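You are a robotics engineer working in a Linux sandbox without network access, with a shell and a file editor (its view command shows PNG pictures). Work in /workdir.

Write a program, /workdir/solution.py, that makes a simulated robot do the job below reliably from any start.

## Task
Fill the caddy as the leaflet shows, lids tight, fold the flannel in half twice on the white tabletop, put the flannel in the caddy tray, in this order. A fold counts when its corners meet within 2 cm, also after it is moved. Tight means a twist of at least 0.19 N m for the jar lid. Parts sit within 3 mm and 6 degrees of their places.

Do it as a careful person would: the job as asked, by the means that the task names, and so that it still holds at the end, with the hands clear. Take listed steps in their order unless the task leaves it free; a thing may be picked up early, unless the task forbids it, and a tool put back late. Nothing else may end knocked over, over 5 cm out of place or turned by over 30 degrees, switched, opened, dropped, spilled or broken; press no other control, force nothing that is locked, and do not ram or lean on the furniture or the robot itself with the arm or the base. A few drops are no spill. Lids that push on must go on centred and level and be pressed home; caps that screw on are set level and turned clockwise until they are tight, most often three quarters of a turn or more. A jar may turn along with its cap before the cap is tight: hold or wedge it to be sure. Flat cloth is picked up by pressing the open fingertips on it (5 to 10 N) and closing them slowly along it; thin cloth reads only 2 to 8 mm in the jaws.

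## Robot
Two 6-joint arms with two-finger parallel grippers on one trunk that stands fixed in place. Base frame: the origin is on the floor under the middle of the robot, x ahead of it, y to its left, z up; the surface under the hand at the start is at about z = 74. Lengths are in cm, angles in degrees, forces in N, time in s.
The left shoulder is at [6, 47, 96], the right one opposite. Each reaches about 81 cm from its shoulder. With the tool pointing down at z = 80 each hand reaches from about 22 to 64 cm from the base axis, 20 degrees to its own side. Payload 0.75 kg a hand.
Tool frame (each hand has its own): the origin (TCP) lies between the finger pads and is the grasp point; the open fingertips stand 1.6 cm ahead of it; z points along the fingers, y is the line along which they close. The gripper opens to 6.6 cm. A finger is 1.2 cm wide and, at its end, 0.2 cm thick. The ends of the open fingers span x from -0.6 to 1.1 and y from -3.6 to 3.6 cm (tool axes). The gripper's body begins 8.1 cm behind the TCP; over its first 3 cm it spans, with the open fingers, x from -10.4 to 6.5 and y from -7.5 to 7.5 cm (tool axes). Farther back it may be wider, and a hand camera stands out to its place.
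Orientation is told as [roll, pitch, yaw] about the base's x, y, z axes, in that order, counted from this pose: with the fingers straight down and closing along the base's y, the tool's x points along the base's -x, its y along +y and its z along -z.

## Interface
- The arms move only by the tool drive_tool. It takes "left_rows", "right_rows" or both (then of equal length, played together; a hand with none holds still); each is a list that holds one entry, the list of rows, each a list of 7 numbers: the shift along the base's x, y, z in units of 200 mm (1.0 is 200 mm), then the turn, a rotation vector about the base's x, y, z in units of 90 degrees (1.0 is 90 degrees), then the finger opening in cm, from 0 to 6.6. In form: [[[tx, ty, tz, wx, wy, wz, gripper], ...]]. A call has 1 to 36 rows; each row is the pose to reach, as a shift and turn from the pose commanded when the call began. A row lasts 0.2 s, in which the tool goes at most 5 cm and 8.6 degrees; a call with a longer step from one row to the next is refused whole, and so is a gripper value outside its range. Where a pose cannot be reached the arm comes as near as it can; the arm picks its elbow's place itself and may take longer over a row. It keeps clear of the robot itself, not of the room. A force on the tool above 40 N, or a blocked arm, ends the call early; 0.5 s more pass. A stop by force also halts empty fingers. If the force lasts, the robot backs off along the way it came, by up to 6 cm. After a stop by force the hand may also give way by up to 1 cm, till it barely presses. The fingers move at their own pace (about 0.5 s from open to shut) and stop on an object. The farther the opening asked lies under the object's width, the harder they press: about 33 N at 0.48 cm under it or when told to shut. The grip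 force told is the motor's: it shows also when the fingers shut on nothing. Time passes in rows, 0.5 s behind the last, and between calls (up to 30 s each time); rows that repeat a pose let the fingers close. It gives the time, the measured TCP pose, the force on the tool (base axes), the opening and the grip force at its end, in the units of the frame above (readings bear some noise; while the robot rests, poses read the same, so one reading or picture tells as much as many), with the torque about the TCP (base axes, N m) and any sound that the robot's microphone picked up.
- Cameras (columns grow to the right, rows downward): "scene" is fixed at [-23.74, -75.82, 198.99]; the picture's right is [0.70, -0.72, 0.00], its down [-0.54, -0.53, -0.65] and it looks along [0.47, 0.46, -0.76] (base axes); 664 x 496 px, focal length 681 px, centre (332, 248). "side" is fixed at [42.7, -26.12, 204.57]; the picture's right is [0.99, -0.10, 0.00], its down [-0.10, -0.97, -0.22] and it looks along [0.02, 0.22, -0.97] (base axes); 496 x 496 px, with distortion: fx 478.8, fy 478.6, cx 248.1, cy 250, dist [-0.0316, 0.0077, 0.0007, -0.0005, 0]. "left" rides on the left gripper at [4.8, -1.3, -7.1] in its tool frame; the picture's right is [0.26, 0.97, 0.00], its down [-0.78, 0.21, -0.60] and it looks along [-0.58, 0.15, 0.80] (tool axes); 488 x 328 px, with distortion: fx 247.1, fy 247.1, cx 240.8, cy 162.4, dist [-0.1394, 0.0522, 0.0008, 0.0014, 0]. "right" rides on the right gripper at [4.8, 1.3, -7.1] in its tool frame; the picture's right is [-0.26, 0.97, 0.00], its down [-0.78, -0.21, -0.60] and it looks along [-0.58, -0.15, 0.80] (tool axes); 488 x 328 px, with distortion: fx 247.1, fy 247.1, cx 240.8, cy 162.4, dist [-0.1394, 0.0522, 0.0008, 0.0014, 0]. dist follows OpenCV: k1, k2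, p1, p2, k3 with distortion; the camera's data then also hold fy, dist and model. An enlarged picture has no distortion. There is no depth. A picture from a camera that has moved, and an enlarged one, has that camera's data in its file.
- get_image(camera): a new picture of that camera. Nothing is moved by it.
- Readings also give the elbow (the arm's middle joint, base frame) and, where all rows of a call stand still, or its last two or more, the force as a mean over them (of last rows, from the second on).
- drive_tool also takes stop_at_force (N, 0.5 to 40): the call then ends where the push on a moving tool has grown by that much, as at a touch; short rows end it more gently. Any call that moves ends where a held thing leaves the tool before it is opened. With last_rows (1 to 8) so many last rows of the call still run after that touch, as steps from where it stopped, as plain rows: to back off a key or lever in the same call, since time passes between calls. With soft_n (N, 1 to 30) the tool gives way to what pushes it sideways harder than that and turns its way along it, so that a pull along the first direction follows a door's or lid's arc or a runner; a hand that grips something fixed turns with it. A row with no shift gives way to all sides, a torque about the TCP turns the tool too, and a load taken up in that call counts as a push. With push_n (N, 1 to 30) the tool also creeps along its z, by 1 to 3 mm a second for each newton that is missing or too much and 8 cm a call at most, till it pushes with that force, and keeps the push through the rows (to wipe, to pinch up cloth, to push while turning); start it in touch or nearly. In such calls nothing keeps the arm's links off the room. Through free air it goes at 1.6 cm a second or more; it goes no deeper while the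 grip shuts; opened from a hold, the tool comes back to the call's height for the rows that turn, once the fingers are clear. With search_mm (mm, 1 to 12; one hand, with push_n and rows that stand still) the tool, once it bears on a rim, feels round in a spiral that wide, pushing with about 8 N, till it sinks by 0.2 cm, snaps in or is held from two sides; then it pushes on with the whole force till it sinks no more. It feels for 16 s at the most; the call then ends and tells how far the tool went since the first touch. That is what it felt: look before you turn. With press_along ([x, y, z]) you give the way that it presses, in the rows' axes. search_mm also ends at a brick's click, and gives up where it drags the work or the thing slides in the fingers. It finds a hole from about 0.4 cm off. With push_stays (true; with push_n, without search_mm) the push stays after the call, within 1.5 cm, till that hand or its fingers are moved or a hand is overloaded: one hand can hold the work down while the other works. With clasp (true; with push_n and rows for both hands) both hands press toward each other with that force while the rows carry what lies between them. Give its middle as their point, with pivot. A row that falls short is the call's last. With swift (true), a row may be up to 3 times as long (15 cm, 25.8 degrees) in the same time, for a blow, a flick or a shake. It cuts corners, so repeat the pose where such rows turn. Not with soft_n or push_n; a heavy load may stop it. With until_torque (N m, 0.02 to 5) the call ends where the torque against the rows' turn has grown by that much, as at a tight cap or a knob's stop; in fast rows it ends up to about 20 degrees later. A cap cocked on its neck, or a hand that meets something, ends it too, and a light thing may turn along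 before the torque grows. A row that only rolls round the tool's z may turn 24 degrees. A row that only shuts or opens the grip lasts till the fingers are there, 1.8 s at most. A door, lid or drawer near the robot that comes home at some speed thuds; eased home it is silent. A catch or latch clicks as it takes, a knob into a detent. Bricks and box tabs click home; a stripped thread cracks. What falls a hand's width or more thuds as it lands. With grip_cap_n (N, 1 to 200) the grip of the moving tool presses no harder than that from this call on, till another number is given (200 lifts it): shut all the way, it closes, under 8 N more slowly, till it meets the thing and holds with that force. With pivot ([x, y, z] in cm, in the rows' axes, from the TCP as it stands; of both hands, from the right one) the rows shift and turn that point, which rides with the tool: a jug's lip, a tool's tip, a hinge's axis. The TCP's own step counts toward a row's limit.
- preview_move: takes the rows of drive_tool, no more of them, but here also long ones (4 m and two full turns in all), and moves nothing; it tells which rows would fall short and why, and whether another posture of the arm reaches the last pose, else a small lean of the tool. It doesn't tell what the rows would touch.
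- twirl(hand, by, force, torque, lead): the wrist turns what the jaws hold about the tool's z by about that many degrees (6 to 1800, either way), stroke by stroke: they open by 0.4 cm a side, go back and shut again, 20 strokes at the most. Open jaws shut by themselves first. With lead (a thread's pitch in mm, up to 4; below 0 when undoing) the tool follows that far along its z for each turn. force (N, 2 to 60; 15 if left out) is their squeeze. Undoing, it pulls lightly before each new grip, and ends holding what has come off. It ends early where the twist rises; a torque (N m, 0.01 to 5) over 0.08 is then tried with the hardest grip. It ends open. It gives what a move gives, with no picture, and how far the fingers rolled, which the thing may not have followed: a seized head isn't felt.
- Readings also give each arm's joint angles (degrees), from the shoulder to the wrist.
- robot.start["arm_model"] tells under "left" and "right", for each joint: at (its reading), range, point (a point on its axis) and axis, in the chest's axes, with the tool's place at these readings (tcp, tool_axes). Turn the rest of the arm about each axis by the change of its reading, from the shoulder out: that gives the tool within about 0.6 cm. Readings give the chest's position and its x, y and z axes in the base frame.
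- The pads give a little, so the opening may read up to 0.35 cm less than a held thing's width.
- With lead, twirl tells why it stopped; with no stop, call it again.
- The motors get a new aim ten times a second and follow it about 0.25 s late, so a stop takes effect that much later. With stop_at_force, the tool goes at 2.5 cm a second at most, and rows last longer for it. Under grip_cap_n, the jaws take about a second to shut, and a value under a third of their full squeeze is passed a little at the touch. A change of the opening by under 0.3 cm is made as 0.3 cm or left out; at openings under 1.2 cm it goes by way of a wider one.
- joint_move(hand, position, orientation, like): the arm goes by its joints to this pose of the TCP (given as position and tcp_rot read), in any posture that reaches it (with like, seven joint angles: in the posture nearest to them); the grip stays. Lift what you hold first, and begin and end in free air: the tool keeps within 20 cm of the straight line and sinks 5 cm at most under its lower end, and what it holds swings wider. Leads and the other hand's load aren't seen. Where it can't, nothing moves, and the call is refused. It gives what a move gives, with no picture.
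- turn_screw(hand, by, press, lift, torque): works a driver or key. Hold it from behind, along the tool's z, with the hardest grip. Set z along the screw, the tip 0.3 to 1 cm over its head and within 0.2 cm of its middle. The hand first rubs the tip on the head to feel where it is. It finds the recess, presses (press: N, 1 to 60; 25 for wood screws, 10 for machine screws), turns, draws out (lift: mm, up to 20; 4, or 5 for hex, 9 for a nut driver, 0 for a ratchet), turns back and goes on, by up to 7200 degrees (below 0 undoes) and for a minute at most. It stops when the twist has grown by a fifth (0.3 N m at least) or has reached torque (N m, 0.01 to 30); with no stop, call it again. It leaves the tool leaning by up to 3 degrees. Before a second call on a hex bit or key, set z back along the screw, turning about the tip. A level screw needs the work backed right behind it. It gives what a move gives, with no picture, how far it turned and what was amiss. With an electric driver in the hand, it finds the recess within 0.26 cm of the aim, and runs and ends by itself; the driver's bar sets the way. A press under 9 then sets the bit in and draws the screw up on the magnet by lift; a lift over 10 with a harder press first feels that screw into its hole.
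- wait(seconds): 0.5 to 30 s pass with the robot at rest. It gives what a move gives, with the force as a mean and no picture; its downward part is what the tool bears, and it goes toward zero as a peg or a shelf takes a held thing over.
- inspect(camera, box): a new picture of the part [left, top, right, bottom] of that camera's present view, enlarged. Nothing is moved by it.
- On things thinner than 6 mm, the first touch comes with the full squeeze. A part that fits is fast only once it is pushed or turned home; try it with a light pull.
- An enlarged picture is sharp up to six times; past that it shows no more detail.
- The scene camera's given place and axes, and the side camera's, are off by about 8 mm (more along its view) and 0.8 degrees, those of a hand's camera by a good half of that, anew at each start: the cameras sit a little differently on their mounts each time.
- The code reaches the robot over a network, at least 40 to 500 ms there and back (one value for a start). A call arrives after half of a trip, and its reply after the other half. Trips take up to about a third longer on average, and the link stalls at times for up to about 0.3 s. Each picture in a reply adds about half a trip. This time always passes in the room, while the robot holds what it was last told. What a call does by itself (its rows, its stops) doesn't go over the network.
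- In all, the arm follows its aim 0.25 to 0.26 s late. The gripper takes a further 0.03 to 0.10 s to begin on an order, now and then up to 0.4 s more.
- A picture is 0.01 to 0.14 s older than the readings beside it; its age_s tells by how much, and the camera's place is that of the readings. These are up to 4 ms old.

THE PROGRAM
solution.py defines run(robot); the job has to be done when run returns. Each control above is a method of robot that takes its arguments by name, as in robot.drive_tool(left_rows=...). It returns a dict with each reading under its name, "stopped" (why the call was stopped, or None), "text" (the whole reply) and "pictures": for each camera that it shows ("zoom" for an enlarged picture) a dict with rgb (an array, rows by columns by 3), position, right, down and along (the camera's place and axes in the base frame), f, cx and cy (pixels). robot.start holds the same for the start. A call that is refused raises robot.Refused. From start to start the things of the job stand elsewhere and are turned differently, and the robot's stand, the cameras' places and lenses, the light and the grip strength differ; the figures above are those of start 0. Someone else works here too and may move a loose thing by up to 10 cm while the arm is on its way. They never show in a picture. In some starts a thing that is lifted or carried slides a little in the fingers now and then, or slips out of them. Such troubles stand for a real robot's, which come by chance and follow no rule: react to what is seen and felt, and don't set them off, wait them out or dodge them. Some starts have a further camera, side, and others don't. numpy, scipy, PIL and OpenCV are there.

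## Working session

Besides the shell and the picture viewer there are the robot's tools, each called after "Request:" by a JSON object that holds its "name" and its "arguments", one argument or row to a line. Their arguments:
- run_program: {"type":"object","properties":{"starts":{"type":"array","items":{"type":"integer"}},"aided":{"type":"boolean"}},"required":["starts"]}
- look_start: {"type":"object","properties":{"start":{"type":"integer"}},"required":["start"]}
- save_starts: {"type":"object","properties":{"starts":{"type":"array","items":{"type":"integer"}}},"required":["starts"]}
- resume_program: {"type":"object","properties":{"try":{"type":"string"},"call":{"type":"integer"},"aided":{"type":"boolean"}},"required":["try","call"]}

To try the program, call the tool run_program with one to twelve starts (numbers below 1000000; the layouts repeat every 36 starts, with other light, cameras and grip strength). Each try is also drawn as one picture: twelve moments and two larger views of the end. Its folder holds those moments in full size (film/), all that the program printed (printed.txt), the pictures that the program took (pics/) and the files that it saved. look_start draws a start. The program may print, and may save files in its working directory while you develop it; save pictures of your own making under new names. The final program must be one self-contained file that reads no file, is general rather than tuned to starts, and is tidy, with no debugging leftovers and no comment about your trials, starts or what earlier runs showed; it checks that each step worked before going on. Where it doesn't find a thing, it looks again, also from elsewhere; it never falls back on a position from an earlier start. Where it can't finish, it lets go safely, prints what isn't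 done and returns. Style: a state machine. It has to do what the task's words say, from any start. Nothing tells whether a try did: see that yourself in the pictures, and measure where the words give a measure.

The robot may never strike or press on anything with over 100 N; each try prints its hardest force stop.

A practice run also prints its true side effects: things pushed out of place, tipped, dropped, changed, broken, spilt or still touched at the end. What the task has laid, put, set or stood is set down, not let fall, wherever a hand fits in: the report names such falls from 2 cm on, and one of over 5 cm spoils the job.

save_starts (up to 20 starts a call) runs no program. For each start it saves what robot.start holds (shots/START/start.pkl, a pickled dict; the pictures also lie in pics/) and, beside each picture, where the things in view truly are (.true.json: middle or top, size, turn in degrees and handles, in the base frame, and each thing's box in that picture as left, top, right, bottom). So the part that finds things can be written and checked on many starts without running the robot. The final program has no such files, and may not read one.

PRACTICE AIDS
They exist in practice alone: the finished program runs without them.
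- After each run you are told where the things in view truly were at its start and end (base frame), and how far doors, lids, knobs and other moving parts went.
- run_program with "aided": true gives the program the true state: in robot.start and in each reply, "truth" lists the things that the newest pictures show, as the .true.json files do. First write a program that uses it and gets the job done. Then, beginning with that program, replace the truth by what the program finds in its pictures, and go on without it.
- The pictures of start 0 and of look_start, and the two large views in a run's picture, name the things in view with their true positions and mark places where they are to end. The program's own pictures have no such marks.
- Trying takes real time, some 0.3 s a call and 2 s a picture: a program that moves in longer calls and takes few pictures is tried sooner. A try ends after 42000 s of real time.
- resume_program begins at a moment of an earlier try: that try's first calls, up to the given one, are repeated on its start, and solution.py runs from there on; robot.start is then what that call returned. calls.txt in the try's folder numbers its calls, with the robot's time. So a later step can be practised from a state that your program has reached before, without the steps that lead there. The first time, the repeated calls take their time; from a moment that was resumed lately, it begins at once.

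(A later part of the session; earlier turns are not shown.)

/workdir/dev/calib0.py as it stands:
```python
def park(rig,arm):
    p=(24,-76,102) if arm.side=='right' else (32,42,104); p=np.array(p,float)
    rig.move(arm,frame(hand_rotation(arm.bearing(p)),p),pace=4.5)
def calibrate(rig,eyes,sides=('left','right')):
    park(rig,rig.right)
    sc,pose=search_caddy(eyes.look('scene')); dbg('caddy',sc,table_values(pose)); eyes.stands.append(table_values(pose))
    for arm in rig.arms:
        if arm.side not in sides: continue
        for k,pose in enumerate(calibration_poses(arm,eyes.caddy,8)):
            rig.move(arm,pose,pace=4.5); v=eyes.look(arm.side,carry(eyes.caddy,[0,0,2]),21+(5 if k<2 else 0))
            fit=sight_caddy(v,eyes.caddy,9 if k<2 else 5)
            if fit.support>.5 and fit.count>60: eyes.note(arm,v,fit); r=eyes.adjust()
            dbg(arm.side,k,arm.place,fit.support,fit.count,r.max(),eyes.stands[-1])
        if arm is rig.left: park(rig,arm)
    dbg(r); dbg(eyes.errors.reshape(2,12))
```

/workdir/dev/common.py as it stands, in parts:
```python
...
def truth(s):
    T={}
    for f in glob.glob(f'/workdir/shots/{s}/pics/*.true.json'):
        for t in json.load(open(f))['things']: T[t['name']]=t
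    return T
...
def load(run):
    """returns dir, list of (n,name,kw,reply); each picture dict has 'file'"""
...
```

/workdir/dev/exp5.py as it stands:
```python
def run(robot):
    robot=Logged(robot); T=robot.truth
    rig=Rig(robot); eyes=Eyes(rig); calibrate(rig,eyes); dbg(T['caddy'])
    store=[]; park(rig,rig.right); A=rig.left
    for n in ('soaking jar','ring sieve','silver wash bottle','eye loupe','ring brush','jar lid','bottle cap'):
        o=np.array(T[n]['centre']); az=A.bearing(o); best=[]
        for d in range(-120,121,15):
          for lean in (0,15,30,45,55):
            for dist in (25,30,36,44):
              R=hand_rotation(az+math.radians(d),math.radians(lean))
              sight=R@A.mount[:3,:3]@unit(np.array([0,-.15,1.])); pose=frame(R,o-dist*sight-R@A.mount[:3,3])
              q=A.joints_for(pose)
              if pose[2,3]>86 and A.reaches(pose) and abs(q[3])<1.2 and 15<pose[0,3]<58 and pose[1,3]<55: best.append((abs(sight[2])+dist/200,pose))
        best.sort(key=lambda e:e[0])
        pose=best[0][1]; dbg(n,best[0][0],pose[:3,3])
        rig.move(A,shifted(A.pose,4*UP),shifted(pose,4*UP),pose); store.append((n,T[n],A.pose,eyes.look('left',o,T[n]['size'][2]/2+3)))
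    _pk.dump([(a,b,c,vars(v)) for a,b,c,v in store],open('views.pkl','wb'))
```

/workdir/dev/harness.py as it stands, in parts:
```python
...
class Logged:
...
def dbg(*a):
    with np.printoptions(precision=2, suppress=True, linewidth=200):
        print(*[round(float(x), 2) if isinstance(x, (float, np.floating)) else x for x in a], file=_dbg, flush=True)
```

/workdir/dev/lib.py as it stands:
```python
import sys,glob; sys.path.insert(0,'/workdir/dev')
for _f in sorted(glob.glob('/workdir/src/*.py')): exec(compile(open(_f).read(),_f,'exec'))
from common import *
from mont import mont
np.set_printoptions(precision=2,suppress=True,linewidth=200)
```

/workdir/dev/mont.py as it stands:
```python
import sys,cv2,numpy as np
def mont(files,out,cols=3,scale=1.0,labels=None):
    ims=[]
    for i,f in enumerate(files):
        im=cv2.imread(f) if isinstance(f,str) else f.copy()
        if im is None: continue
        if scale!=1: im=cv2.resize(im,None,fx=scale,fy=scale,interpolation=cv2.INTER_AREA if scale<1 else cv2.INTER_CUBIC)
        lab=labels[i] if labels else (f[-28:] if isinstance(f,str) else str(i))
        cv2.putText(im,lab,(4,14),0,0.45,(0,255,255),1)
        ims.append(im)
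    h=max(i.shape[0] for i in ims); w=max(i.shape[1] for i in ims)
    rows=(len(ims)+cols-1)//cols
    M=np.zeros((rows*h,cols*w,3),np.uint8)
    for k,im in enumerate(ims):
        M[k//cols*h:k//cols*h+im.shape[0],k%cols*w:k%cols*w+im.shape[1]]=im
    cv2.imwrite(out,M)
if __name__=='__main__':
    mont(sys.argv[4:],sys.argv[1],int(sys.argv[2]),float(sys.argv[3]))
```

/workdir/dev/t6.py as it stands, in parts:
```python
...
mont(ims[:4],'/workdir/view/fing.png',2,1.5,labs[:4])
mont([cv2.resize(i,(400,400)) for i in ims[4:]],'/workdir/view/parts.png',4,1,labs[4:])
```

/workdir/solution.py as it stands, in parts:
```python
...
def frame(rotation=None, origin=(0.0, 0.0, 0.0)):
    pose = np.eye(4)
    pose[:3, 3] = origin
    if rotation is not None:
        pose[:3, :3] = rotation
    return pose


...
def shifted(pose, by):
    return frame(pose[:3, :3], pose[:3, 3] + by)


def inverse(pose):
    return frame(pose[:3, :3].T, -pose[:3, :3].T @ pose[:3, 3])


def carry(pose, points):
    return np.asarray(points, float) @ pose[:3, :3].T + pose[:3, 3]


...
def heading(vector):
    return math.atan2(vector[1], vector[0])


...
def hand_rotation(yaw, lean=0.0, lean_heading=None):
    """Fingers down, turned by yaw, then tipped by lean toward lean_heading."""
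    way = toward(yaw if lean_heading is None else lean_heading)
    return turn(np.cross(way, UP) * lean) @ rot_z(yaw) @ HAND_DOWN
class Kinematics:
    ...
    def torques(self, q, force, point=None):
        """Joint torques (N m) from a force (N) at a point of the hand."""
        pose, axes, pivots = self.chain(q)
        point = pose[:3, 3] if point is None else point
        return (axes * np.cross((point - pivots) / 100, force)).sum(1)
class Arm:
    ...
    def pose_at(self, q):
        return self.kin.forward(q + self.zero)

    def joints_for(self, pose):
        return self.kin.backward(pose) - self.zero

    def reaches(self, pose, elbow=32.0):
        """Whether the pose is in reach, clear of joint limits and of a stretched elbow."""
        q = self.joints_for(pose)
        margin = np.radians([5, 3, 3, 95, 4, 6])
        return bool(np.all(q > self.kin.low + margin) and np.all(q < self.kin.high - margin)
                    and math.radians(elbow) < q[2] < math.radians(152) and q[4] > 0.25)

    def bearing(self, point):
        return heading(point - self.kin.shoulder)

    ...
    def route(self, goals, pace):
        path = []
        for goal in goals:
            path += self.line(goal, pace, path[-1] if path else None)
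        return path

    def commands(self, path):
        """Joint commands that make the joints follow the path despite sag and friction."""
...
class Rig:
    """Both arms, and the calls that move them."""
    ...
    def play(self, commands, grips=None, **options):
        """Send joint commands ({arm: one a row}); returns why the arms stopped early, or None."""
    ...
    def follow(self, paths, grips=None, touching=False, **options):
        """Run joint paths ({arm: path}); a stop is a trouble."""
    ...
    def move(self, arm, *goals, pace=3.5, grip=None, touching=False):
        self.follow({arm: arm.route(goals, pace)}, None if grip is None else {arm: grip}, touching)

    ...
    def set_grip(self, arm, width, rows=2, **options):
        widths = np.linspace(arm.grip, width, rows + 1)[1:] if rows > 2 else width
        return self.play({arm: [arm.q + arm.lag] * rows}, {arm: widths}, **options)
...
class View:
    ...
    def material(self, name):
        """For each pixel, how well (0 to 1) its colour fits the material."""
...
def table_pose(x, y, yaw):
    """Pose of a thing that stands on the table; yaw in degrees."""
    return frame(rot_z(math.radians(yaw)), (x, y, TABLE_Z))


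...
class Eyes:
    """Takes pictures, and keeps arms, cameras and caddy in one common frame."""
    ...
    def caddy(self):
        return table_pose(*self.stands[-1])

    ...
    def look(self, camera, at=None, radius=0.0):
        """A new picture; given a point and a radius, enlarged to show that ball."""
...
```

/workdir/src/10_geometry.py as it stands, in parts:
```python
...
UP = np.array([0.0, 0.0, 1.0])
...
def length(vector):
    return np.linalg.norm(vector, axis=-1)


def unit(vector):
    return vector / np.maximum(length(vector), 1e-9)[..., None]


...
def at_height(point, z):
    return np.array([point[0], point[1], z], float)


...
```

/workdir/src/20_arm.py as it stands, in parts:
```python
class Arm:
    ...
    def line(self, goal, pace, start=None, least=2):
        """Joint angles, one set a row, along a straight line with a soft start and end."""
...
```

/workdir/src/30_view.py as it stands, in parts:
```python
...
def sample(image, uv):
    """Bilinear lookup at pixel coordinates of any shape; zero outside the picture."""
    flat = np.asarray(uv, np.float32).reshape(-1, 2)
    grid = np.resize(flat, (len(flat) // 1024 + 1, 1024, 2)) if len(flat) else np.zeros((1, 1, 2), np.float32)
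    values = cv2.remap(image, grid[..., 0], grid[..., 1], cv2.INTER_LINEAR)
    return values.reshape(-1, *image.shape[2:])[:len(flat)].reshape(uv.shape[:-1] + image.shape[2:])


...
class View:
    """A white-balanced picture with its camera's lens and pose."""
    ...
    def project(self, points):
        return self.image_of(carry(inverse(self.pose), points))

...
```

```bash
cd /workdir && tail -4 runs/009_start26/debug.txt; cd dev; python3 -c "
from lib import *
d,L=load('009*')
for e in L[-4:]:
    r=e[3]; print(e[0],e[1],r.get('left_position'),r.get('left_tcp_rot'),r.get('left_joint angles'),r.get('stopped'))
print(np.array(L[-1][2]['left_rows'][0])[:14])
print(L[0][3]['arm_model']['left']['range'])
"; ls ../runs/009_start26/film
```

```text
 [-0.86 -0.23 -0.    3.99 -1.12  4.74  0.1   0.12 -0.45  0.2  -0.53 -0.29]]
{'name': 'caddy', 'centre': [47.1, -30.4, 75.5], 'size': [20.4, 29.6, 3.0], 'yaw': -90.0, 'tilt': 0, 'foot_top_z': [74.0, 77.0]}
soaking jar 0.52 [34.88 32.69 88.05]
ring sieve 0.52 [41.7  54.96 87.55]
37 drive_tool [32.24, 42.09, 104.04] [0.2, -1.2, -14.1] [10.7, -18.1, 0.0, 112.6, -0.1, 84.3, -3.5] None
38 drive_tool [35.24, 32.66, 88.05] [4.2, -44.2, -114.5] [1.9, 13.4, 0.0, 122.3, 46.1, 68.1, -138.2] None
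39 inspect None None None None
40 drive_tool [40.57, 49.8, 91.21] [2.9, -44.5, -121.3] [-20.4, 24.6, 0.0, 96.1, 28.3, 94.6, -147.4] stopped in row 11 (left hand): the arm was blocked; the commanded pose is now the measured one
[[ 0.02  0.    0.14 -0.   -0.02 -0.    6.6 ]
 [ 0.01 -0.    0.25 -0.   -0.02 -0.    6.6 ]
 [ 0.03  0.07  0.21 -0.   -0.   -0.01  6.6 ]
 [ 0.07  0.2   0.21  0.   -0.   -0.02  6.6 ]
 [ 0.12  0.35  0.2   0.    0.   -0.03  6.6 ]
 [ 0.16  0.49  0.2   0.01  0.   -0.04  6.6 ]
 [ 0.21  0.64  0.2   0.01  0.   -0.05  6.6 ]
 [ 0.25  0.78  0.19  0.01  0.   -0.07  6.6 ]
 [ 0.29  0.93  0.19  0.01 -0.   -0.09  6.6 ]
 [ 0.33  1.06  0.19  0.01 -0.   -0.1   6.6 ]
 [ 0.35  1.12  0.19  0.01 -0.01 -0.11  6.6 ]
 [ 0.34  1.12  0.07  0.01 -0.   -0.11  6.6 ]
 [ 0.34  1.12 -0.03  0.01 -0.   -0.11  6.6 ]]
[[-175.0, 175.0], [-104.0, 70.0], [0.0, 0.0], [2.0, 178.0], [-175.0, 175.0], [-105.0, 126.0], [-175.0, 175.0]]
00_0s.png
01_5s.png
02_6s.png
03_22s.png
04_31s.png
05_36s.png
06_46s.png
07_55s.png
08_61s.png
09_79s.png
10_90s.png
11_93s.png
```

View /workdir/runs/009_start26/film.png

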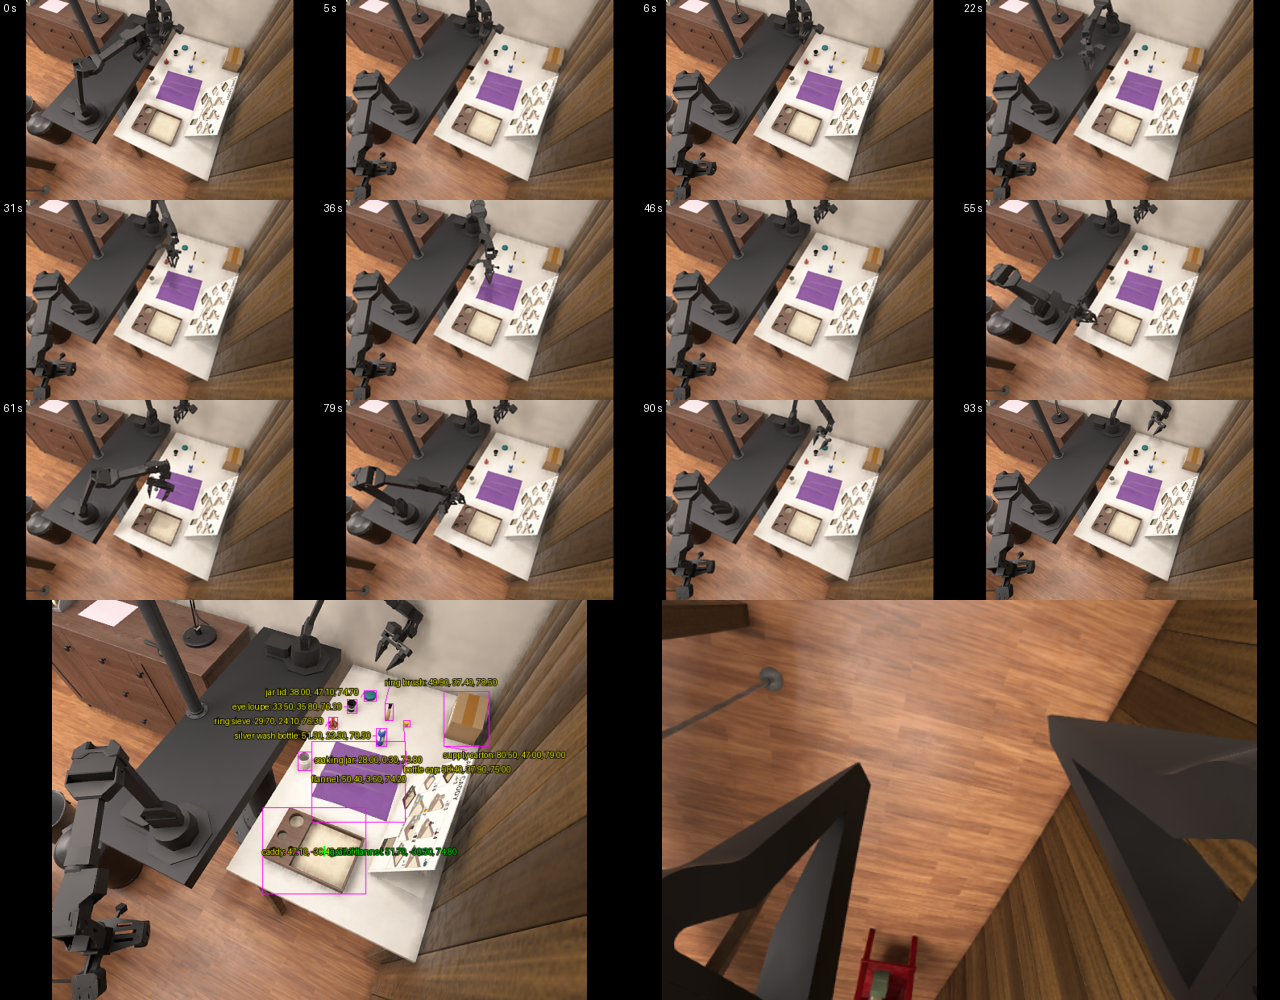

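```bash
cd /workdir && sed -i 's/and pose\[1,3\]<55:/and pose[1,3]<50 and carry(pose,[0,0,-20])[1]<52:/' dev/exp5.py && cat src/*.py dev/harness.py dev/calib0.py dev/exp5.py > solution.py
```

```text
(no output)
```

Request:
{"name": "run_program", "arguments": {
  "starts": [26],
  "aided": true
}}

```text
start 26: the program ran to its end; ended at 120 s after 52 calls; force stops 0; side effects: none; picture: runs/010_start26/film.png
truly, at the start (base frame, cm): caddy middle [47.1, -30.4, 75.5], turned -90.0 degrees; soaking jar middle [28.0, 0.3, 76.8], turned -167.0 degrees; ring sieve middle [29.7, 24.1, 76.3], turned 88.0 degrees; silver wash bottle middle [51.5, 23.5, 78.5], turned -78.0 degrees; eye loupe middle [33.5, 35.8, 76.2], turned 126.0 degrees; ring brush middle [49.9, 37.4, 78.5], turned -67.0 degrees; jar lid middle [38.0, 47.1, 74.7], turned 103.0 degrees; bottle cap middle [58.4, 37.9, 75.0], turned -174.0 degrees; flannel middle [50.4, 3.6, 74.2], its own corners [[34.5, 16.7, 74.1], [36.8, -11.7, 74.3], [66.4, -9.6, 74.1], [64.2, 19.0, 74.1]], 97% lying open; white tabletop top [56.2, 7.5, 74.0], turned -90.0 degrees; caddy tray top [51.7, -30.3, 74.8], turned -90.0 degrees
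truly, at the end (base frame, cm): caddy middle [47.1, -30.4, 75.5], turned -90.0 degrees; soaking jar middle [28.0, 0.3, 76.8], turned -167.0 degrees; ring sieve middle [29.7, 24.1, 76.3], turned 88.0 degrees; silver wash bottle middle [51.5, 23.5, 78.5], turned -78.0 degrees; eye loupe middle [33.5, 35.8, 76.2], turned 126.0 degrees; ring brush middle [49.9, 37.4, 78.5], turned -67.0 degrees; jar lid middle [38.0, 47.1, 74.7], turned 103.0 degrees; bottle cap middle [58.4, 37.9, 75.0], turned -174.0 degrees; flannel middle [50.4, 3.6, 74.2], its own corners [[34.5, 16.7, 74.1], [36.8, -11.7, 74.3], [66.4, -9.6, 74.1], [64.2, 19.0, 74.1]], 97% lying open; white tabletop top [56.2, 7.5, 74.0], turned -90.0 degrees; caddy tray top [51.7, -30.3, 74.8], turned -90.0 degrees
```

```bash
cd /workdir && cat > dev/t8.py <<'EOF'
from lib import *
S=pickle.load(open('/workdir/runs/010_start26/views.pkl','rb'))
ims=[]
k=44
for n,t,pose,v in S:
    V=View.__new__(View); V.__dict__.update(v)
    o=np.array(t['centre']); o[2]=74
    d=unit(at_height(o-V.eye,0)); s=np.cross(d,UP)
    a=np.arange(-4.3,4.3,1/k); z=np.arange(10.5,-2,-1/k)
    P=o+a[None,:,None]*s+z[:,None,None]*UP
    im=sample(V.image,V.project(P)); im=(np.clip(im,0,1.1)/1.1*255).astype(np.uint8)[:,:,::-1].copy()
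    for zz in range(0,11):
        y=int((10.5-zz)*k); cv2.line(im,(0,y),(25,y),(0,255,0)); cv2.putText(im,str(zz),(27,y+4),0,.4,(0,255,0),1)
    for aa in range(-4,5):
        x=int((aa+4.3)*k); cv2.line(im,(x,im.shape[0]-25),(x,im.shape[0]),(0,255,0))
    print(n,np.degrees(np.arcsin(unit(V.eye-t['centre'])[2])),length(V.eye-o),V.focal)
    ims.append(im)
mont(ims,'/workdir/view/parts.png',4,1)
EOF
cd dev && python3 t8.py
```

```text
soaking jar 17.388265501830123 44.81427822677684 [1207. 1207.]
ring sieve 32.063194960858624 31.07250349856341 [890.5 890.5]
silver wash bottle 16.982995826869875 37.59507702668884 [759.5 759.5]
eye loupe 17.083838661808567 44.63923788668457 [1349.2 1349.2]
ring brush 17.51504164007154 37.57911214330492 [752.5 752.5]
jar lid 17.35636855680598 44.08531152236614 [1450. 1450.]
bottle cap 17.120767354291505 44.15833216715254 [1450. 1450.]
```

View /workdir/view/parts.png

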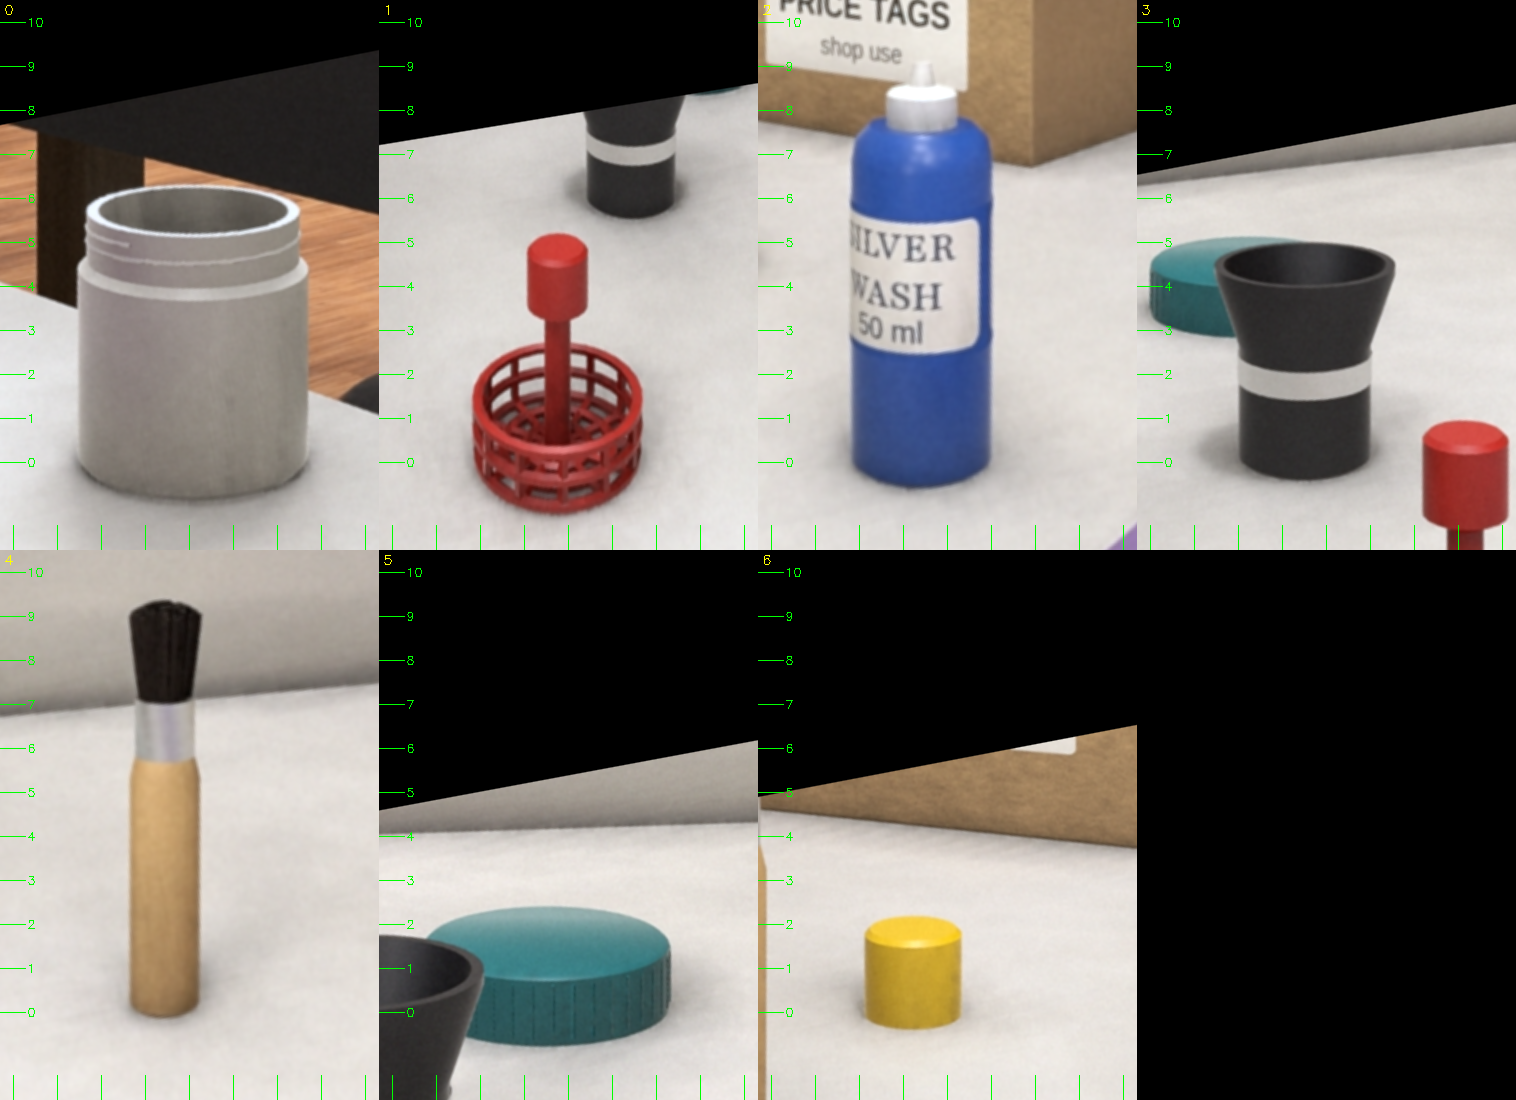

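```bash
cd /workdir
cd dev; python3 -c "
from lib import *
for s in range(36):
    T=truth(s); f=T['flannel']; c=np.array(f['own_corners'])[:,:2]
    parts=[n for n in T if n in ('soaking jar','ring sieve','silver wash bottle','eye loupe','ring brush','jar lid','bottle cap')]
    near=[(n.split()[-1][:3],round(T[n]['centre'][0]),round(T[n]['centre'][1])) for n in parts if T[n]['centre'][1]<22]
    print(s,round(T['white tabletop']['top'][0]-33,1) if 'top' in T['white tabletop'] else T['white tabletop'],c.round().astype(int).ravel(),'cad',np.round(T['caddy']['centre'][:2]).astype(int),int(T['caddy']['yaw']),len(parts),*near)
"
```

```text
0 23.2 [ 32  17  35 -11  64  -8  62  20] cad [ 44 -29] -68 7 ('lou', 28, 15)
1 23.2 [ 32  17  35 -11  64  -8  62  20] cad [ 44 -30] -100 7 ('jar', 26, 8) ('bot', 37, 20)
2 23.2 [30 19 33 -9 62 -6 59 22] cad [ 49 -27] -7 7 ('jar', 29, 22)
3 23.2 [35 19 36 -9 65 -8 64 20] cad [ 42 -29] -23 7 ('bot', 27, 12)
4 23.2 [ 32  17  35 -11  64  -8  62  20] cad [ 45 -30] -108 7 ('bot', 32, -9) ('cap', 48, 21)
5 18.2 [27 22 30 -6 60 -3 57 25] cad [ 43 -23] -103 7 ('sie', 23, 14)
6 23.2 [34 19 36 -9 66 -7 63 22] cad [ 42 -29] -158 7 ('jar', 28, -2)
7 23.2 [ 34  19  36 -10  66  -8  64  20] cad [ 45 -29] -8 7 ('lou', 36, 22)
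8 23.2 [ 32  17  35 -11  64  -8  62  20] cad [ 41 -26] -78 7 ('jar', 27, 20) ('cap', 29, 11)
9 23.2 [ 32  17  35 -11  64  -8  62  20] cad [ 43 -30] 68 7 ('lid', 34, 22) ('cap', 27, 21)
10 23.2 [ 32  17  35 -11  64  -8  62  20] cad [ 39 -30] -14 7
11 23.2 [ 32  17  35 -11  64  -8  62  20] cad [ 45 -30] -87 7 ('sie', 34, 21) ('cap', 29, 0)
12 23.2 [ 32  17  35 -11  64  -8  62  20] cad [ 37 -28] 7 7 ('jar', 27, 5)
13 23.2 [ 35  18  37 -11  66  -9  64  20] cad [ 46 -26] 95 7 ('jar', 28, 7)
14 18.2 [26 24 28 -4 58 -1 56 27] cad [ 40 -24] 174 7 ('cap', 22, 11)
15 23.2 [ 32  17  35 -11  64  -8  62  20] cad [ 41 -27] 94 7 ('bot', 31, -2)
16 23.2 [ 32  17  35 -11  64  -8  62  20] cad [ 51 -32] -94 7
17 23.2 [ 34  16  38 -12  67  -8  64  20] cad [ 46 -31] -77 7 ('lid', 30, 22)
18 23.2 [ 34  17  37 -11  66  -8  63  20] cad [ 44 -30] -67 7 ('lou', 29, 10)
19 23.2 [ 30  18  35 -10  64  -5  60  23] cad [ 43 -27] 72 7
20 18.2 [29 22 30 -6 60 -5 58 24] cad [ 38 -33] -70 7 ('jar', 22, -1) ('cap', 22, 8)
21 23.2 [ 32  17  35 -11  64  -8  62  20] cad [ 40 -30] 15 7 ('jar', 32, 22) ('sie', 27, 7)
22 18.2 [29 22 33 -6 62 -3 58 26] cad [ 40 -27] 110 7 ('bot', 24, 21)
23 23.2 [ 32  17  35 -11  64  -8  62  20] cad [ 40 -25] -88 7 ('jar', 29, 3)
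24 18.2 [27 22 30 -6 60 -3 57 25] cad [ 41 -18] -94 7 ('cap', 24, 10)
25 18.2 [ 27  17  30 -11  60  -8  57  20] cad [ 42 -32] -66 7 ('lou', 23, 19) ('cap', 23, -10)
26 23.2 [ 34  17  37 -12  66 -10  64  19] cad [ 47 -30] -90 7 ('jar', 28, 0)
27 18.2 [ 27  17  30 -11  60  -8  57  20] cad [ 35 -31] 180 7 ('lou', 23, -2)
28 23.2 [ 30  17  34 -11  63  -8  60  20] cad [ 46 -28] -111 7 ('cap', 29, 15)
29 23.2 [ 32  17  35 -11  64  -8  62  20] cad [ 39 -26] -85 7 ('cap', 38, 21)
30 23.2 [ 32  17  35 -11  64  -8  62  20] cad [ 48 -29] -111 7 ('bot', 29, 4) ('cap', 32, -10)
31 23.2 [ 32  17  35 -11  64  -8  62  20] cad [ 42 -26] 78 7 ('sie', 30, -1)
32 23.2 [ 32  17  35 -11  64  -8  62  20] cad [ 39 -28] 10 7 ('sie', 28, 19) ('cap', 30, 8)
33 23.2 [31 19 34 -9 63 -7 60 22] cad [ 47 -31] 70 7
34 23.2 [31 19 34 -9 64 -7 61 22] cad [ 38 -30] 176 7
35 23.2 [ 32  17  35 -11  64  -8  62  20] cad [ 44 -25] -101 7 ('jar', 28, 5)
```

```bash
cd /workdir && cat > dev/cl0.py <<'EOF'
def edge_at(view,p,inward):
    s=np.arange(-4,4,.05); P=at_height(p,74.1)+s[:,None]*inward
    m=sample(view.material('purple'),view.project(P))>.5
    return P[np.argmax(m)]
def tip_pose(R,p):
    low=max((R@np.array([x,0,1.6]))[2]*-1 for x in (-.6,.6))
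    o=np.array(p,float)-R@np.array([0,0,1.6]); o[2]=p[2]+low
    return frame(R,o)
COMPL=np.radians([0.14,0.14,0.11,0.42,0.40,0.4])
def pressed(arm,q,force):
    return q+COMPL*arm.kin.torques(q,-force*UP,carry(arm.pose_at(q),[0,0,1.6]))
def save(name,view,scale=1):
    cv2.imwrite(name+'.jpg',(np.clip(view.image,0,1.1)**.8/1.08*255).astype(np.uint8)[:,:,::-1])
def corners_true(robot,eyes):
    T=robot.truth; c=T['caddy']; M=eyes.caddy@inverse(table_pose(*c['centre'][:2],c['yaw']))
    return carry(M,T['flannel']['own_corners'])
EOF
cat > dev/exp6.py <<'EOF'
def run(robot):
    robot=Logged(robot); T=robot.truth
    rig=Rig(robot); eyes=Eyes(rig); calibrate(rig,eyes)
    C=corners_true(robot,eyes); dbg(C); A=rig.right; B=rig.left
    along=unit(at_height(C[0]-C[1],0)); inward=np.cross(along,UP)
    o=C[1]+along*6
    R=hand_rotation(math.radians(-100),math.radians(42)); sight=R@B.mount[:3,:3]@unit(np.array([0,-.3,1.]))
    pose=frame(R,o+2*UP-36*sight-R@B.mount[:3,3]); dbg(pose[:3,3],B.reaches(pose)); rig.move(B,shifted(pose,5*UP),pose)
    for k,(w,out,F) in enumerate(((3,.8,7),(3,-.5,7),(4.5,-.5,7),(2,-.3,7))):
        R=hand_rotation(heading(along))
        p=C[1]+along*5
        rig.move(A,tip_pose(R,p+9*UP),grip=w)
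        e=edge_at(eyes.look('right'),p,inward); g=e+inward*(w/2-out); g[2]=74.2
        rig.move(A,tip_pose(R,g+2*UP)); rig.move(A,tip_pose(R,g+.3*UP),pace=1); f0=A.force.copy()
        goal=tip_pose(R,g); path=A.line(goal,1.0); cmd=A.commands(path); cmd.append(pressed(A,cmd[-1],F)); cmd.append(cmd[-1])
        rig.play({A:cmd}); dbg(k,'pressed',A.place-goal[:3,3],A.force,f0)
        save(f'c{k}_0',eyes.look('left',g+2*UP,6))
        rig.set_grip(A,0,8); dbg('width',A.width,A.force)
        save(f'c{k}_1',eyes.look('left',g+2*UP,6))
        rig.move(A,shifted(goal,5*UP),pace=1.5); dbg('width',A.width)
        save(f'c{k}_2',eyes.look('left',g+2*UP,6))
        rig.move(A,shifted(goal,.3*UP),pace=1.5); rig.set_grip(A,w,4); rig.move(A,shifted(goal,6*UP),pace=1.5)
        save(f'c{k}_3',eyes.look('left',g+2*UP,6)); eyes.look('scene'); dbg(np.array(T['flannel']['own_corners']).ravel(),T['flannel'].get('lies_open'))
EOF
cat src/*.py dev/harness.py dev/calib0.py dev/cl0.py dev/exp6.py > solution.py
```

```text
(no output)
```

Request:
{"name": "run_program", "arguments": {
  "starts": [16],
  "aided": true
}}

```text
start 16: the program ran to its end; ended at 160 s after 97 calls; force stops 0; side effects: none; picture: runs/011_start16/film.png
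truly, at the start (base frame, cm): caddy middle [51.3, -32.4, 75.5], turned -94.0 degrees; soaking jar middle [38.0, 27.4, 76.8], turned -116.0 degrees; ring sieve middle [43.7, 44.2, 76.3], turned -139.0 degrees; silver wash bottle middle [29.2, 22.9, 78.5], turned -161.0 degrees; eye loupe middle [49.2, 34.4, 76.2], turned -169.0 degrees; ring brush middle [33.6, 37.5, 78.5], turned -94.0 degrees; jar lid middle [28.6, 29.8, 74.7], turned 79.0 degrees; bottle cap middle [33.9, 53.4, 75.0], turned 145.0 degrees; flannel middle [48.2, 4.5, 74.2], its own corners [[31.9, 17.2, 74.1], [34.9, -11.2, 74.3], [64.5, -8.3, 74.1], [61.6, 20.2, 74.1]], 96% lying open; white tabletop top [56.2, 7.5, 74.0], turned -90.0 degrees; caddy tray top [55.9, -32.8, 74.8], turned -94.0 degrees
truly, at the end (base frame, cm): caddy middle [51.3, -32.4, 75.5], turned -94.0 degrees; soaking jar middle [38.0, 27.4, 76.8], turned -116.0 degrees; ring sieve middle [43.7, 44.2, 76.3], turned -139.0 degrees; silver wash bottle middle [29.2, 22.9, 78.5], turned -161.0 degrees; eye loupe middle [49.2, 34.4, 76.2], turned -169.0 degrees; ring brush middle [33.6, 37.5, 78.5], turned -94.0 degrees; jar lid middle [28.6, 29.8, 74.7], turned 79.0 degrees; bottle cap middle [33.9, 53.4, 75.0], turned 145.0 degrees; flannel middle [42.1, -0.1, 74.2], its own corners [[26.6, 13.4, 74.1], [27.8, -12.6, 74.2], [56.6, -14.6, 74.1], [56.4, 15.2, 74.1]], 94% lying open; white tabletop top [56.2, 7.5, 74.0], turned -90.0 degrees; caddy tray top [55.9, -32.8, 74.8], turned -94.0 degrees; leaflet middle [78.1, -8.0, 87.3], turned -90.0 degrees
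```

```bash
cd /workdir && tail -22 runs/011_start16/debug.txt; python3 dev/mont.py view/m.png 4 0.8 runs/011_start16/c?_?.jpg
```

```text
 [-0.1  -0.13 -0.01  1.03 -1.02  4.08  0.1  -0.11  0.53 -0.04 -0.08  0.03]]
[[ 32.24  17.37  74.1 ]
 [ 35.28 -11.03  74.3 ]
 [ 64.87  -8.09  74.1 ]
 [ 61.94  20.4   74.1 ]]
[36.52 18.22 91.31] True
0 pressed [-0.05  0.16 -0.07] [-3.8 -4.7  8.3] [-6.3 -9.4  2.6]
width 0.23 [-0.74 -1.09  9.33]
width 0.23
[ 30.5  15.9  74.1  32.3 -11.3  74.5  61.8 -11.2  74.1  60.3  18.7  74.1] 0.98
1 pressed [ 0.06  0.05 -0.05] [-3.8 -6.4 10.6] [-6.  -8.6  3.6]
width 0.25 [-0.48 -0.31 12.78]
width 0.25
[ 29.9  15.2  74.1  32.  -12.2  74.3  61.4 -11.5  74.1  59.6  18.3  74.1] 0.99
2 pressed [ 0.09  0.09 -0.06] [-4.9 -7.8  9.3] [ 0.4 -0.7  3.5]
width 0.35 [-4.48 -5.43 10.4 ]
width 0.33
[ 27.8  14.1  74.1  30.5 -12.4  74.1  58.4 -13.4  74.1  57.6  16.4  74.1] 0.94
3 pressed [-0.08 -0.01 -0.06] [-4.7 -5.2  8. ] [-0.7 -0.8  2.8]
width 0.28 [-4.21 -5.59  8.28]
width 0.28
[ 26.6  13.4  74.1  27.8 -12.6  74.2  56.6 -14.6  74.1  56.4  15.2  74.1] 0.94
```

View /workdir/view/m.png

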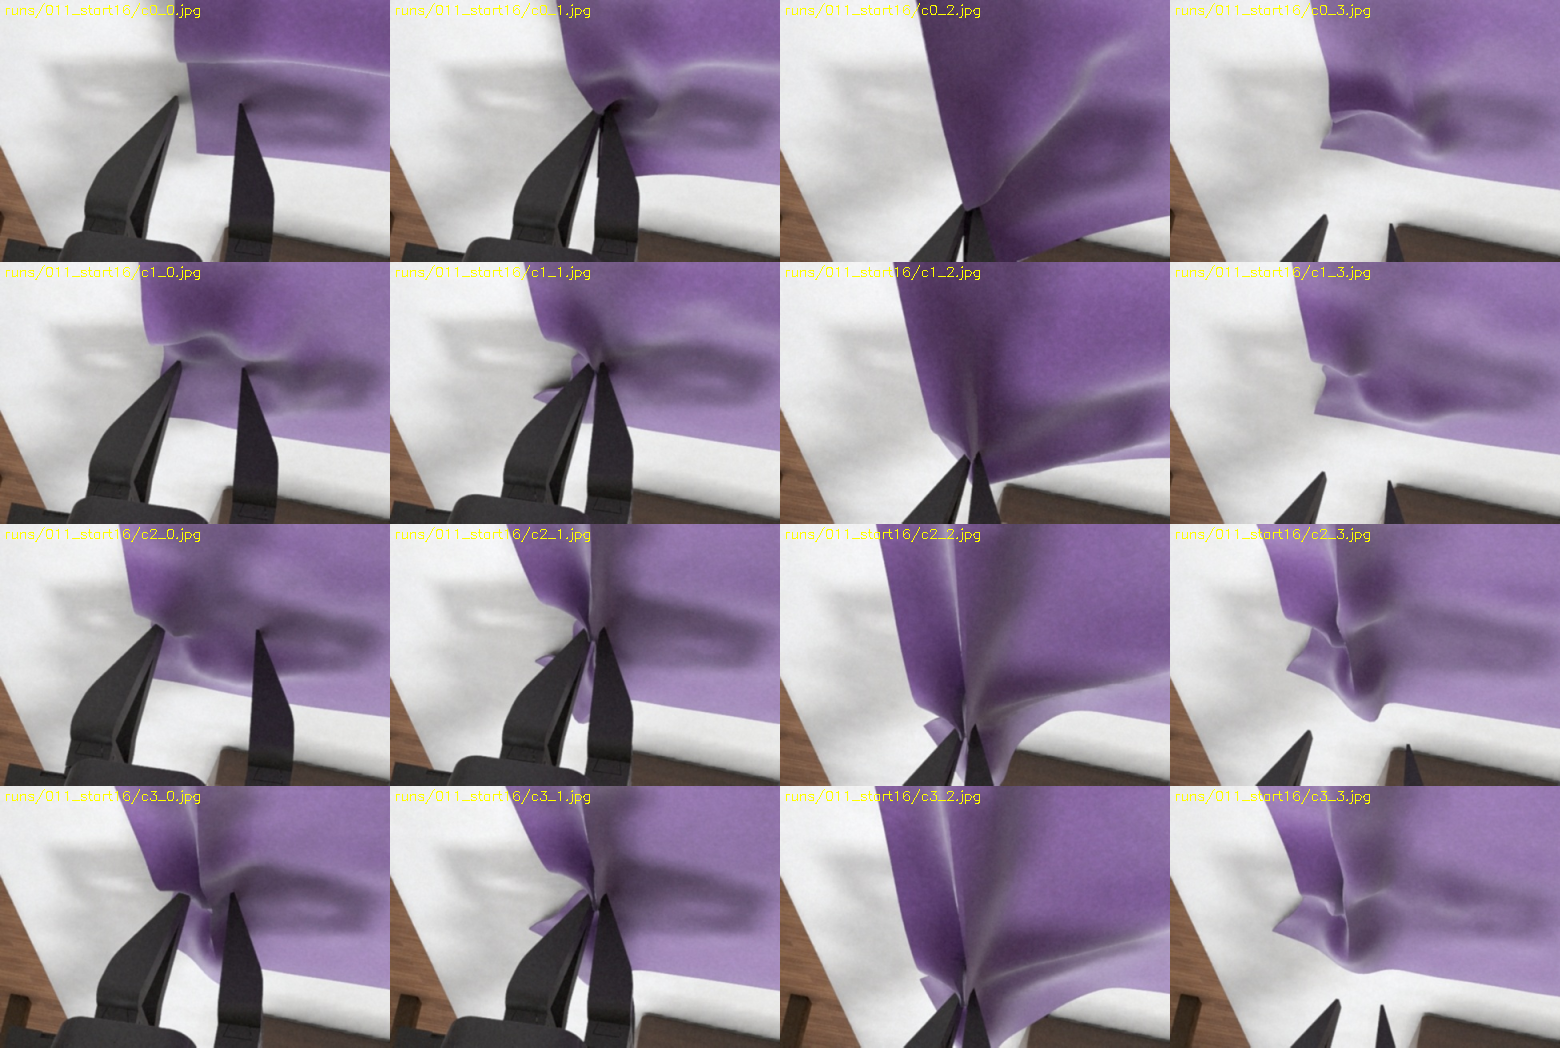

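```bash
cd /workdir && cat >> dev/cl0.py <<'EOF'
def both(rig,goals,pace=3.5,grip=None):
    rig.follow({a:a.route(g if isinstance(g,list) else [g],pace) for a,g in goals.items()},None if grip is None else {a:grip for a in goals})
def press_on(rig,paths,F):
    cmd={a:[pressed(a,c,F) for c in a.commands(p)] for a,p in paths.items()}
    s=rig.play(cmd)
    if s: dbg('STOP',s)
def pinch(rig,spec,w,F=7):
    both(rig,{a:[tip_pose(R,g+5*UP),tip_pose(R,g+1.5*UP)] for a,(R,g) in spec.items()},grip=w)
    both(rig,{a:tip_pose(R,g+.3*UP) for a,(R,g) in spec.items()},pace=1)
    press_on(rig,{a:a.line(tip_pose(R,g),1.0) for a,(R,g) in spec.items()},F)
    dbg('pressed',*[a.place-tip_pose(*spec[a])[:3,3] for a in spec],*[a.force for a in spec])
    rig.play({a:[a.q+a.lag]*8 for a in spec},{a:np.linspace(w,0,9)[1:] for a in spec}); dbg('width',*[a.width for a in spec])
def arc(a,b,h,n):
    t=np.linspace(0,1,n+1)[1:]; s=(1-np.cos(np.pi*t))/2
    return a+(b-a)*s[:,None]+h*(1-np.abs(2*s-1)**1.5)[:,None]*UP
def shot(robot,eyes,name,at,r=22):
    save(name+'_a',eyes.look('scene',at,r)); C=corners_true(robot,eyes); dbg(name,C.ravel(),robot.truth['flannel'].get('lies_open')); return C
def away(rig):
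    both(rig,{a:[shifted(a.pose,8*UP),frame(hand_rotation(a.bearing(p)),p)] for a,p in ((rig.left,np.array([32,38,100.])),(rig.right,np.array([26,-66,102.])))})
EOF
cat > dev/exp7.py <<'EOF'
def run(robot):
    robot=Logged(robot); T=robot.truth
    rig=Rig(robot); eyes=Eyes(rig); calibrate(rig,eyes); away(rig)
    L,Rr=rig.left,rig.right; mid=np.array([42,0,76.])
    C=shot(robot,eyes,'f0',mid)
    lean=math.radians(15); RL=hand_rotation(-math.pi/2,lean); RR=hand_rotation(math.pi/2,lean)
    along=unit(at_height(C[0]-C[1],0)); inward=np.cross(along,UP); W=length(C[0]-C[1])
    a={L:at_height(C[0]+3*inward-2.5*along,74.2),Rr:at_height(C[1]+3*inward+2.5*along,74.2)}
    b={L:np.array([27.5,W/2-2.5,74.2]),Rr:np.array([27.5,2.5-W/2,74.2])}; RS={L:RL,Rr:RR}
    both(rig,{k:[tip_pose(RS[k],a[k]+12*UP),tip_pose(RS[k],a[k]+1*UP)] for k in a},grip=2.0)
    press_on(rig,{k:k.line(tip_pose(RS[k],a[k]),1.0) for k in a},5)
    press_on(rig,{k:[k.joints_for(tip_pose(RS[k],p)) for p in np.linspace(a[k],b[k],14)] for k in a},5)
    dbg('dragged',L.place,Rr.place,L.force,Rr.force)
    both(rig,{k:tip_pose(RS[k],b[k]+3*UP) for k in a},1.5); away(rig)
    C=shot(robot,eyes,'f1',mid)
    along=unit(at_height(C[3]-C[2],0)); outward=np.cross(along,UP); w=3
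    RS={L:hand_rotation(heading(-along),lean),Rr:hand_rotation(heading(along),lean)}
    a={L:at_height(C[3]-1.8*along-.7*outward,74.15),Rr:at_height(C[2]+1.8*along-.7*outward,74.15)}
    b={L:at_height(C[0]-1.8*along+.5*outward,74.8),Rr:at_height(C[1]+1.8*along+.5*outward,74.8)}
    both(rig,{k:tip_pose(RS[k],a[k]+12*UP) for k in a}); dbg([k.reaches(tip_pose(RS[k],a[k]),20) for k in a])
    pinch(rig,{k:(RS[k],a[k]) for k in a},w); shot(robot,eyes,'f2',mid)
    P={k:[k.joints_for(tip_pose(RS[k],p)) for p in arc(a[k],b[k],9,30)] for k in a}
    rig.follow({k:P[k][:15] for k in a}); shot(robot,eyes,'f3',mid)
    rig.follow({k:P[k][15:] for k in a}); shot(robot,eyes,'f4',mid); dbg(L.width,Rr.width)
    rig.play({k:[k.q+k.lag]*4 for k in a},{k:np.linspace(0,3,5)[1:] for k in a})
    both(rig,{k:shifted(k.pose,4*UP-2*outward) for k in a},1.5); away(rig)
    C=shot(robot,eyes,'f5',mid); save('f5_b',eyes.look('side',mid,22))
    # second fold
    across=unit(at_height(C[0]+C[3]-C[1]-C[2],0)); fw=np.cross(across,UP)
    R=hand_rotation(heading(fw))
    e=max((C[0],C[3]),key=lambda c:c@across)+5.5*fw; a=at_height(e-.9*across,74.3); b=at_height((C[1]+C[2])/2+5.5*fw+.5*across,75.2)
    rig.move(L,tip_pose(R,a+10*UP)); pinch(rig,{L:(R,a)},3.4); shot(robot,eyes,'f6',mid)
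    pts=arc(a,b,9,30); P=[L.joints_for(tip_pose(hand_rotation(heading(fw),math.radians(25)*k/29,heading(-across)),p)) for k,p in enumerate(pts)]
    rig.follow({L:P[:15]}); shot(robot,eyes,'f7',mid); rig.follow({L:P[15:]}); shot(robot,eyes,'f8',mid)
    rig.set_grip(L,3,4); rig.move(L,shifted(L.pose,4*UP-1*across),pace=1.5); away(rig)
    C=shot(robot,eyes,'f9',mid); save('f9_b',eyes.look('side',mid,22))
EOF
cat src/*.py dev/harness.py dev/calib0.py dev/cl0.py dev/exp7.py > solution.py
```

```text
(no output)
```

Request:
{"name": "run_program", "arguments": {
  "starts": [10],
  "aided": true
}}

```text
start 10: the program ran to its end; ended at 176 s after 77 calls; force stops 0; side effects: none; picture: runs/012_start10/film.png
truly, at the start (base frame, cm): caddy middle [38.7, -30.5, 75.5], turned -14.0 degrees; soaking jar middle [33.0, 36.6, 76.8], turned 60.0 degrees; ring sieve middle [40.9, 34.5, 76.3], turned 175.0 degrees; silver wash bottle middle [54.9, 27.6, 78.5], turned 88.0 degrees; eye loupe middle [36.2, 23.9, 76.2], turned 107.0 degrees; ring brush middle [39.6, 40.6, 78.5], turned -98.0 degrees; jar lid middle [48.7, 43.5, 74.7], turned 162.0 degrees; bottle cap middle [29.2, 25.9, 75.0], turned 165.0 degrees; flannel middle [48.2, 4.5, 74.2], its own corners [[31.9, 17.2, 74.1], [34.9, -11.2, 74.3], [64.5, -8.3, 74.1], [61.6, 20.2, 74.1]], 96% lying open; white tabletop top [56.2, 7.5, 74.0], turned -90.0 degrees; caddy tray top [39.8, -26.1, 74.8], turned -14.0 degrees
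truly, at the end (base frame, cm): caddy middle [38.7, -30.5, 75.5], turned -14.0 degrees; soaking jar middle [33.0, 36.6, 76.8], turned 60.0 degrees; ring sieve middle [40.9, 34.5, 76.3], turned 175.0 degrees; silver wash bottle middle [54.9, 27.6, 78.5], turned 88.0 degrees; eye loupe middle [36.2, 23.9, 76.2], turned 107.0 degrees; ring brush middle [39.6, 40.6, 78.5], turned -98.0 degrees; jar lid middle [48.7, 43.5, 74.7], turned 162.0 degrees; bottle cap middle [29.2, 25.9, 75.0], turned 165.0 degrees; flannel middle [34.1, 4.2, 74.4], its own corners [[25.4, 18.5, 74.1], [26.3, -11.2, 74.2], [46.9, -2.5, 74.1], [25.6, 14.0, 76.1]], 52% lying open; white tabletop top [56.2, 7.5, 74.0], turned -90.0 degrees; caddy tray top [39.8, -26.1, 74.8], turned -14.0 degrees
```

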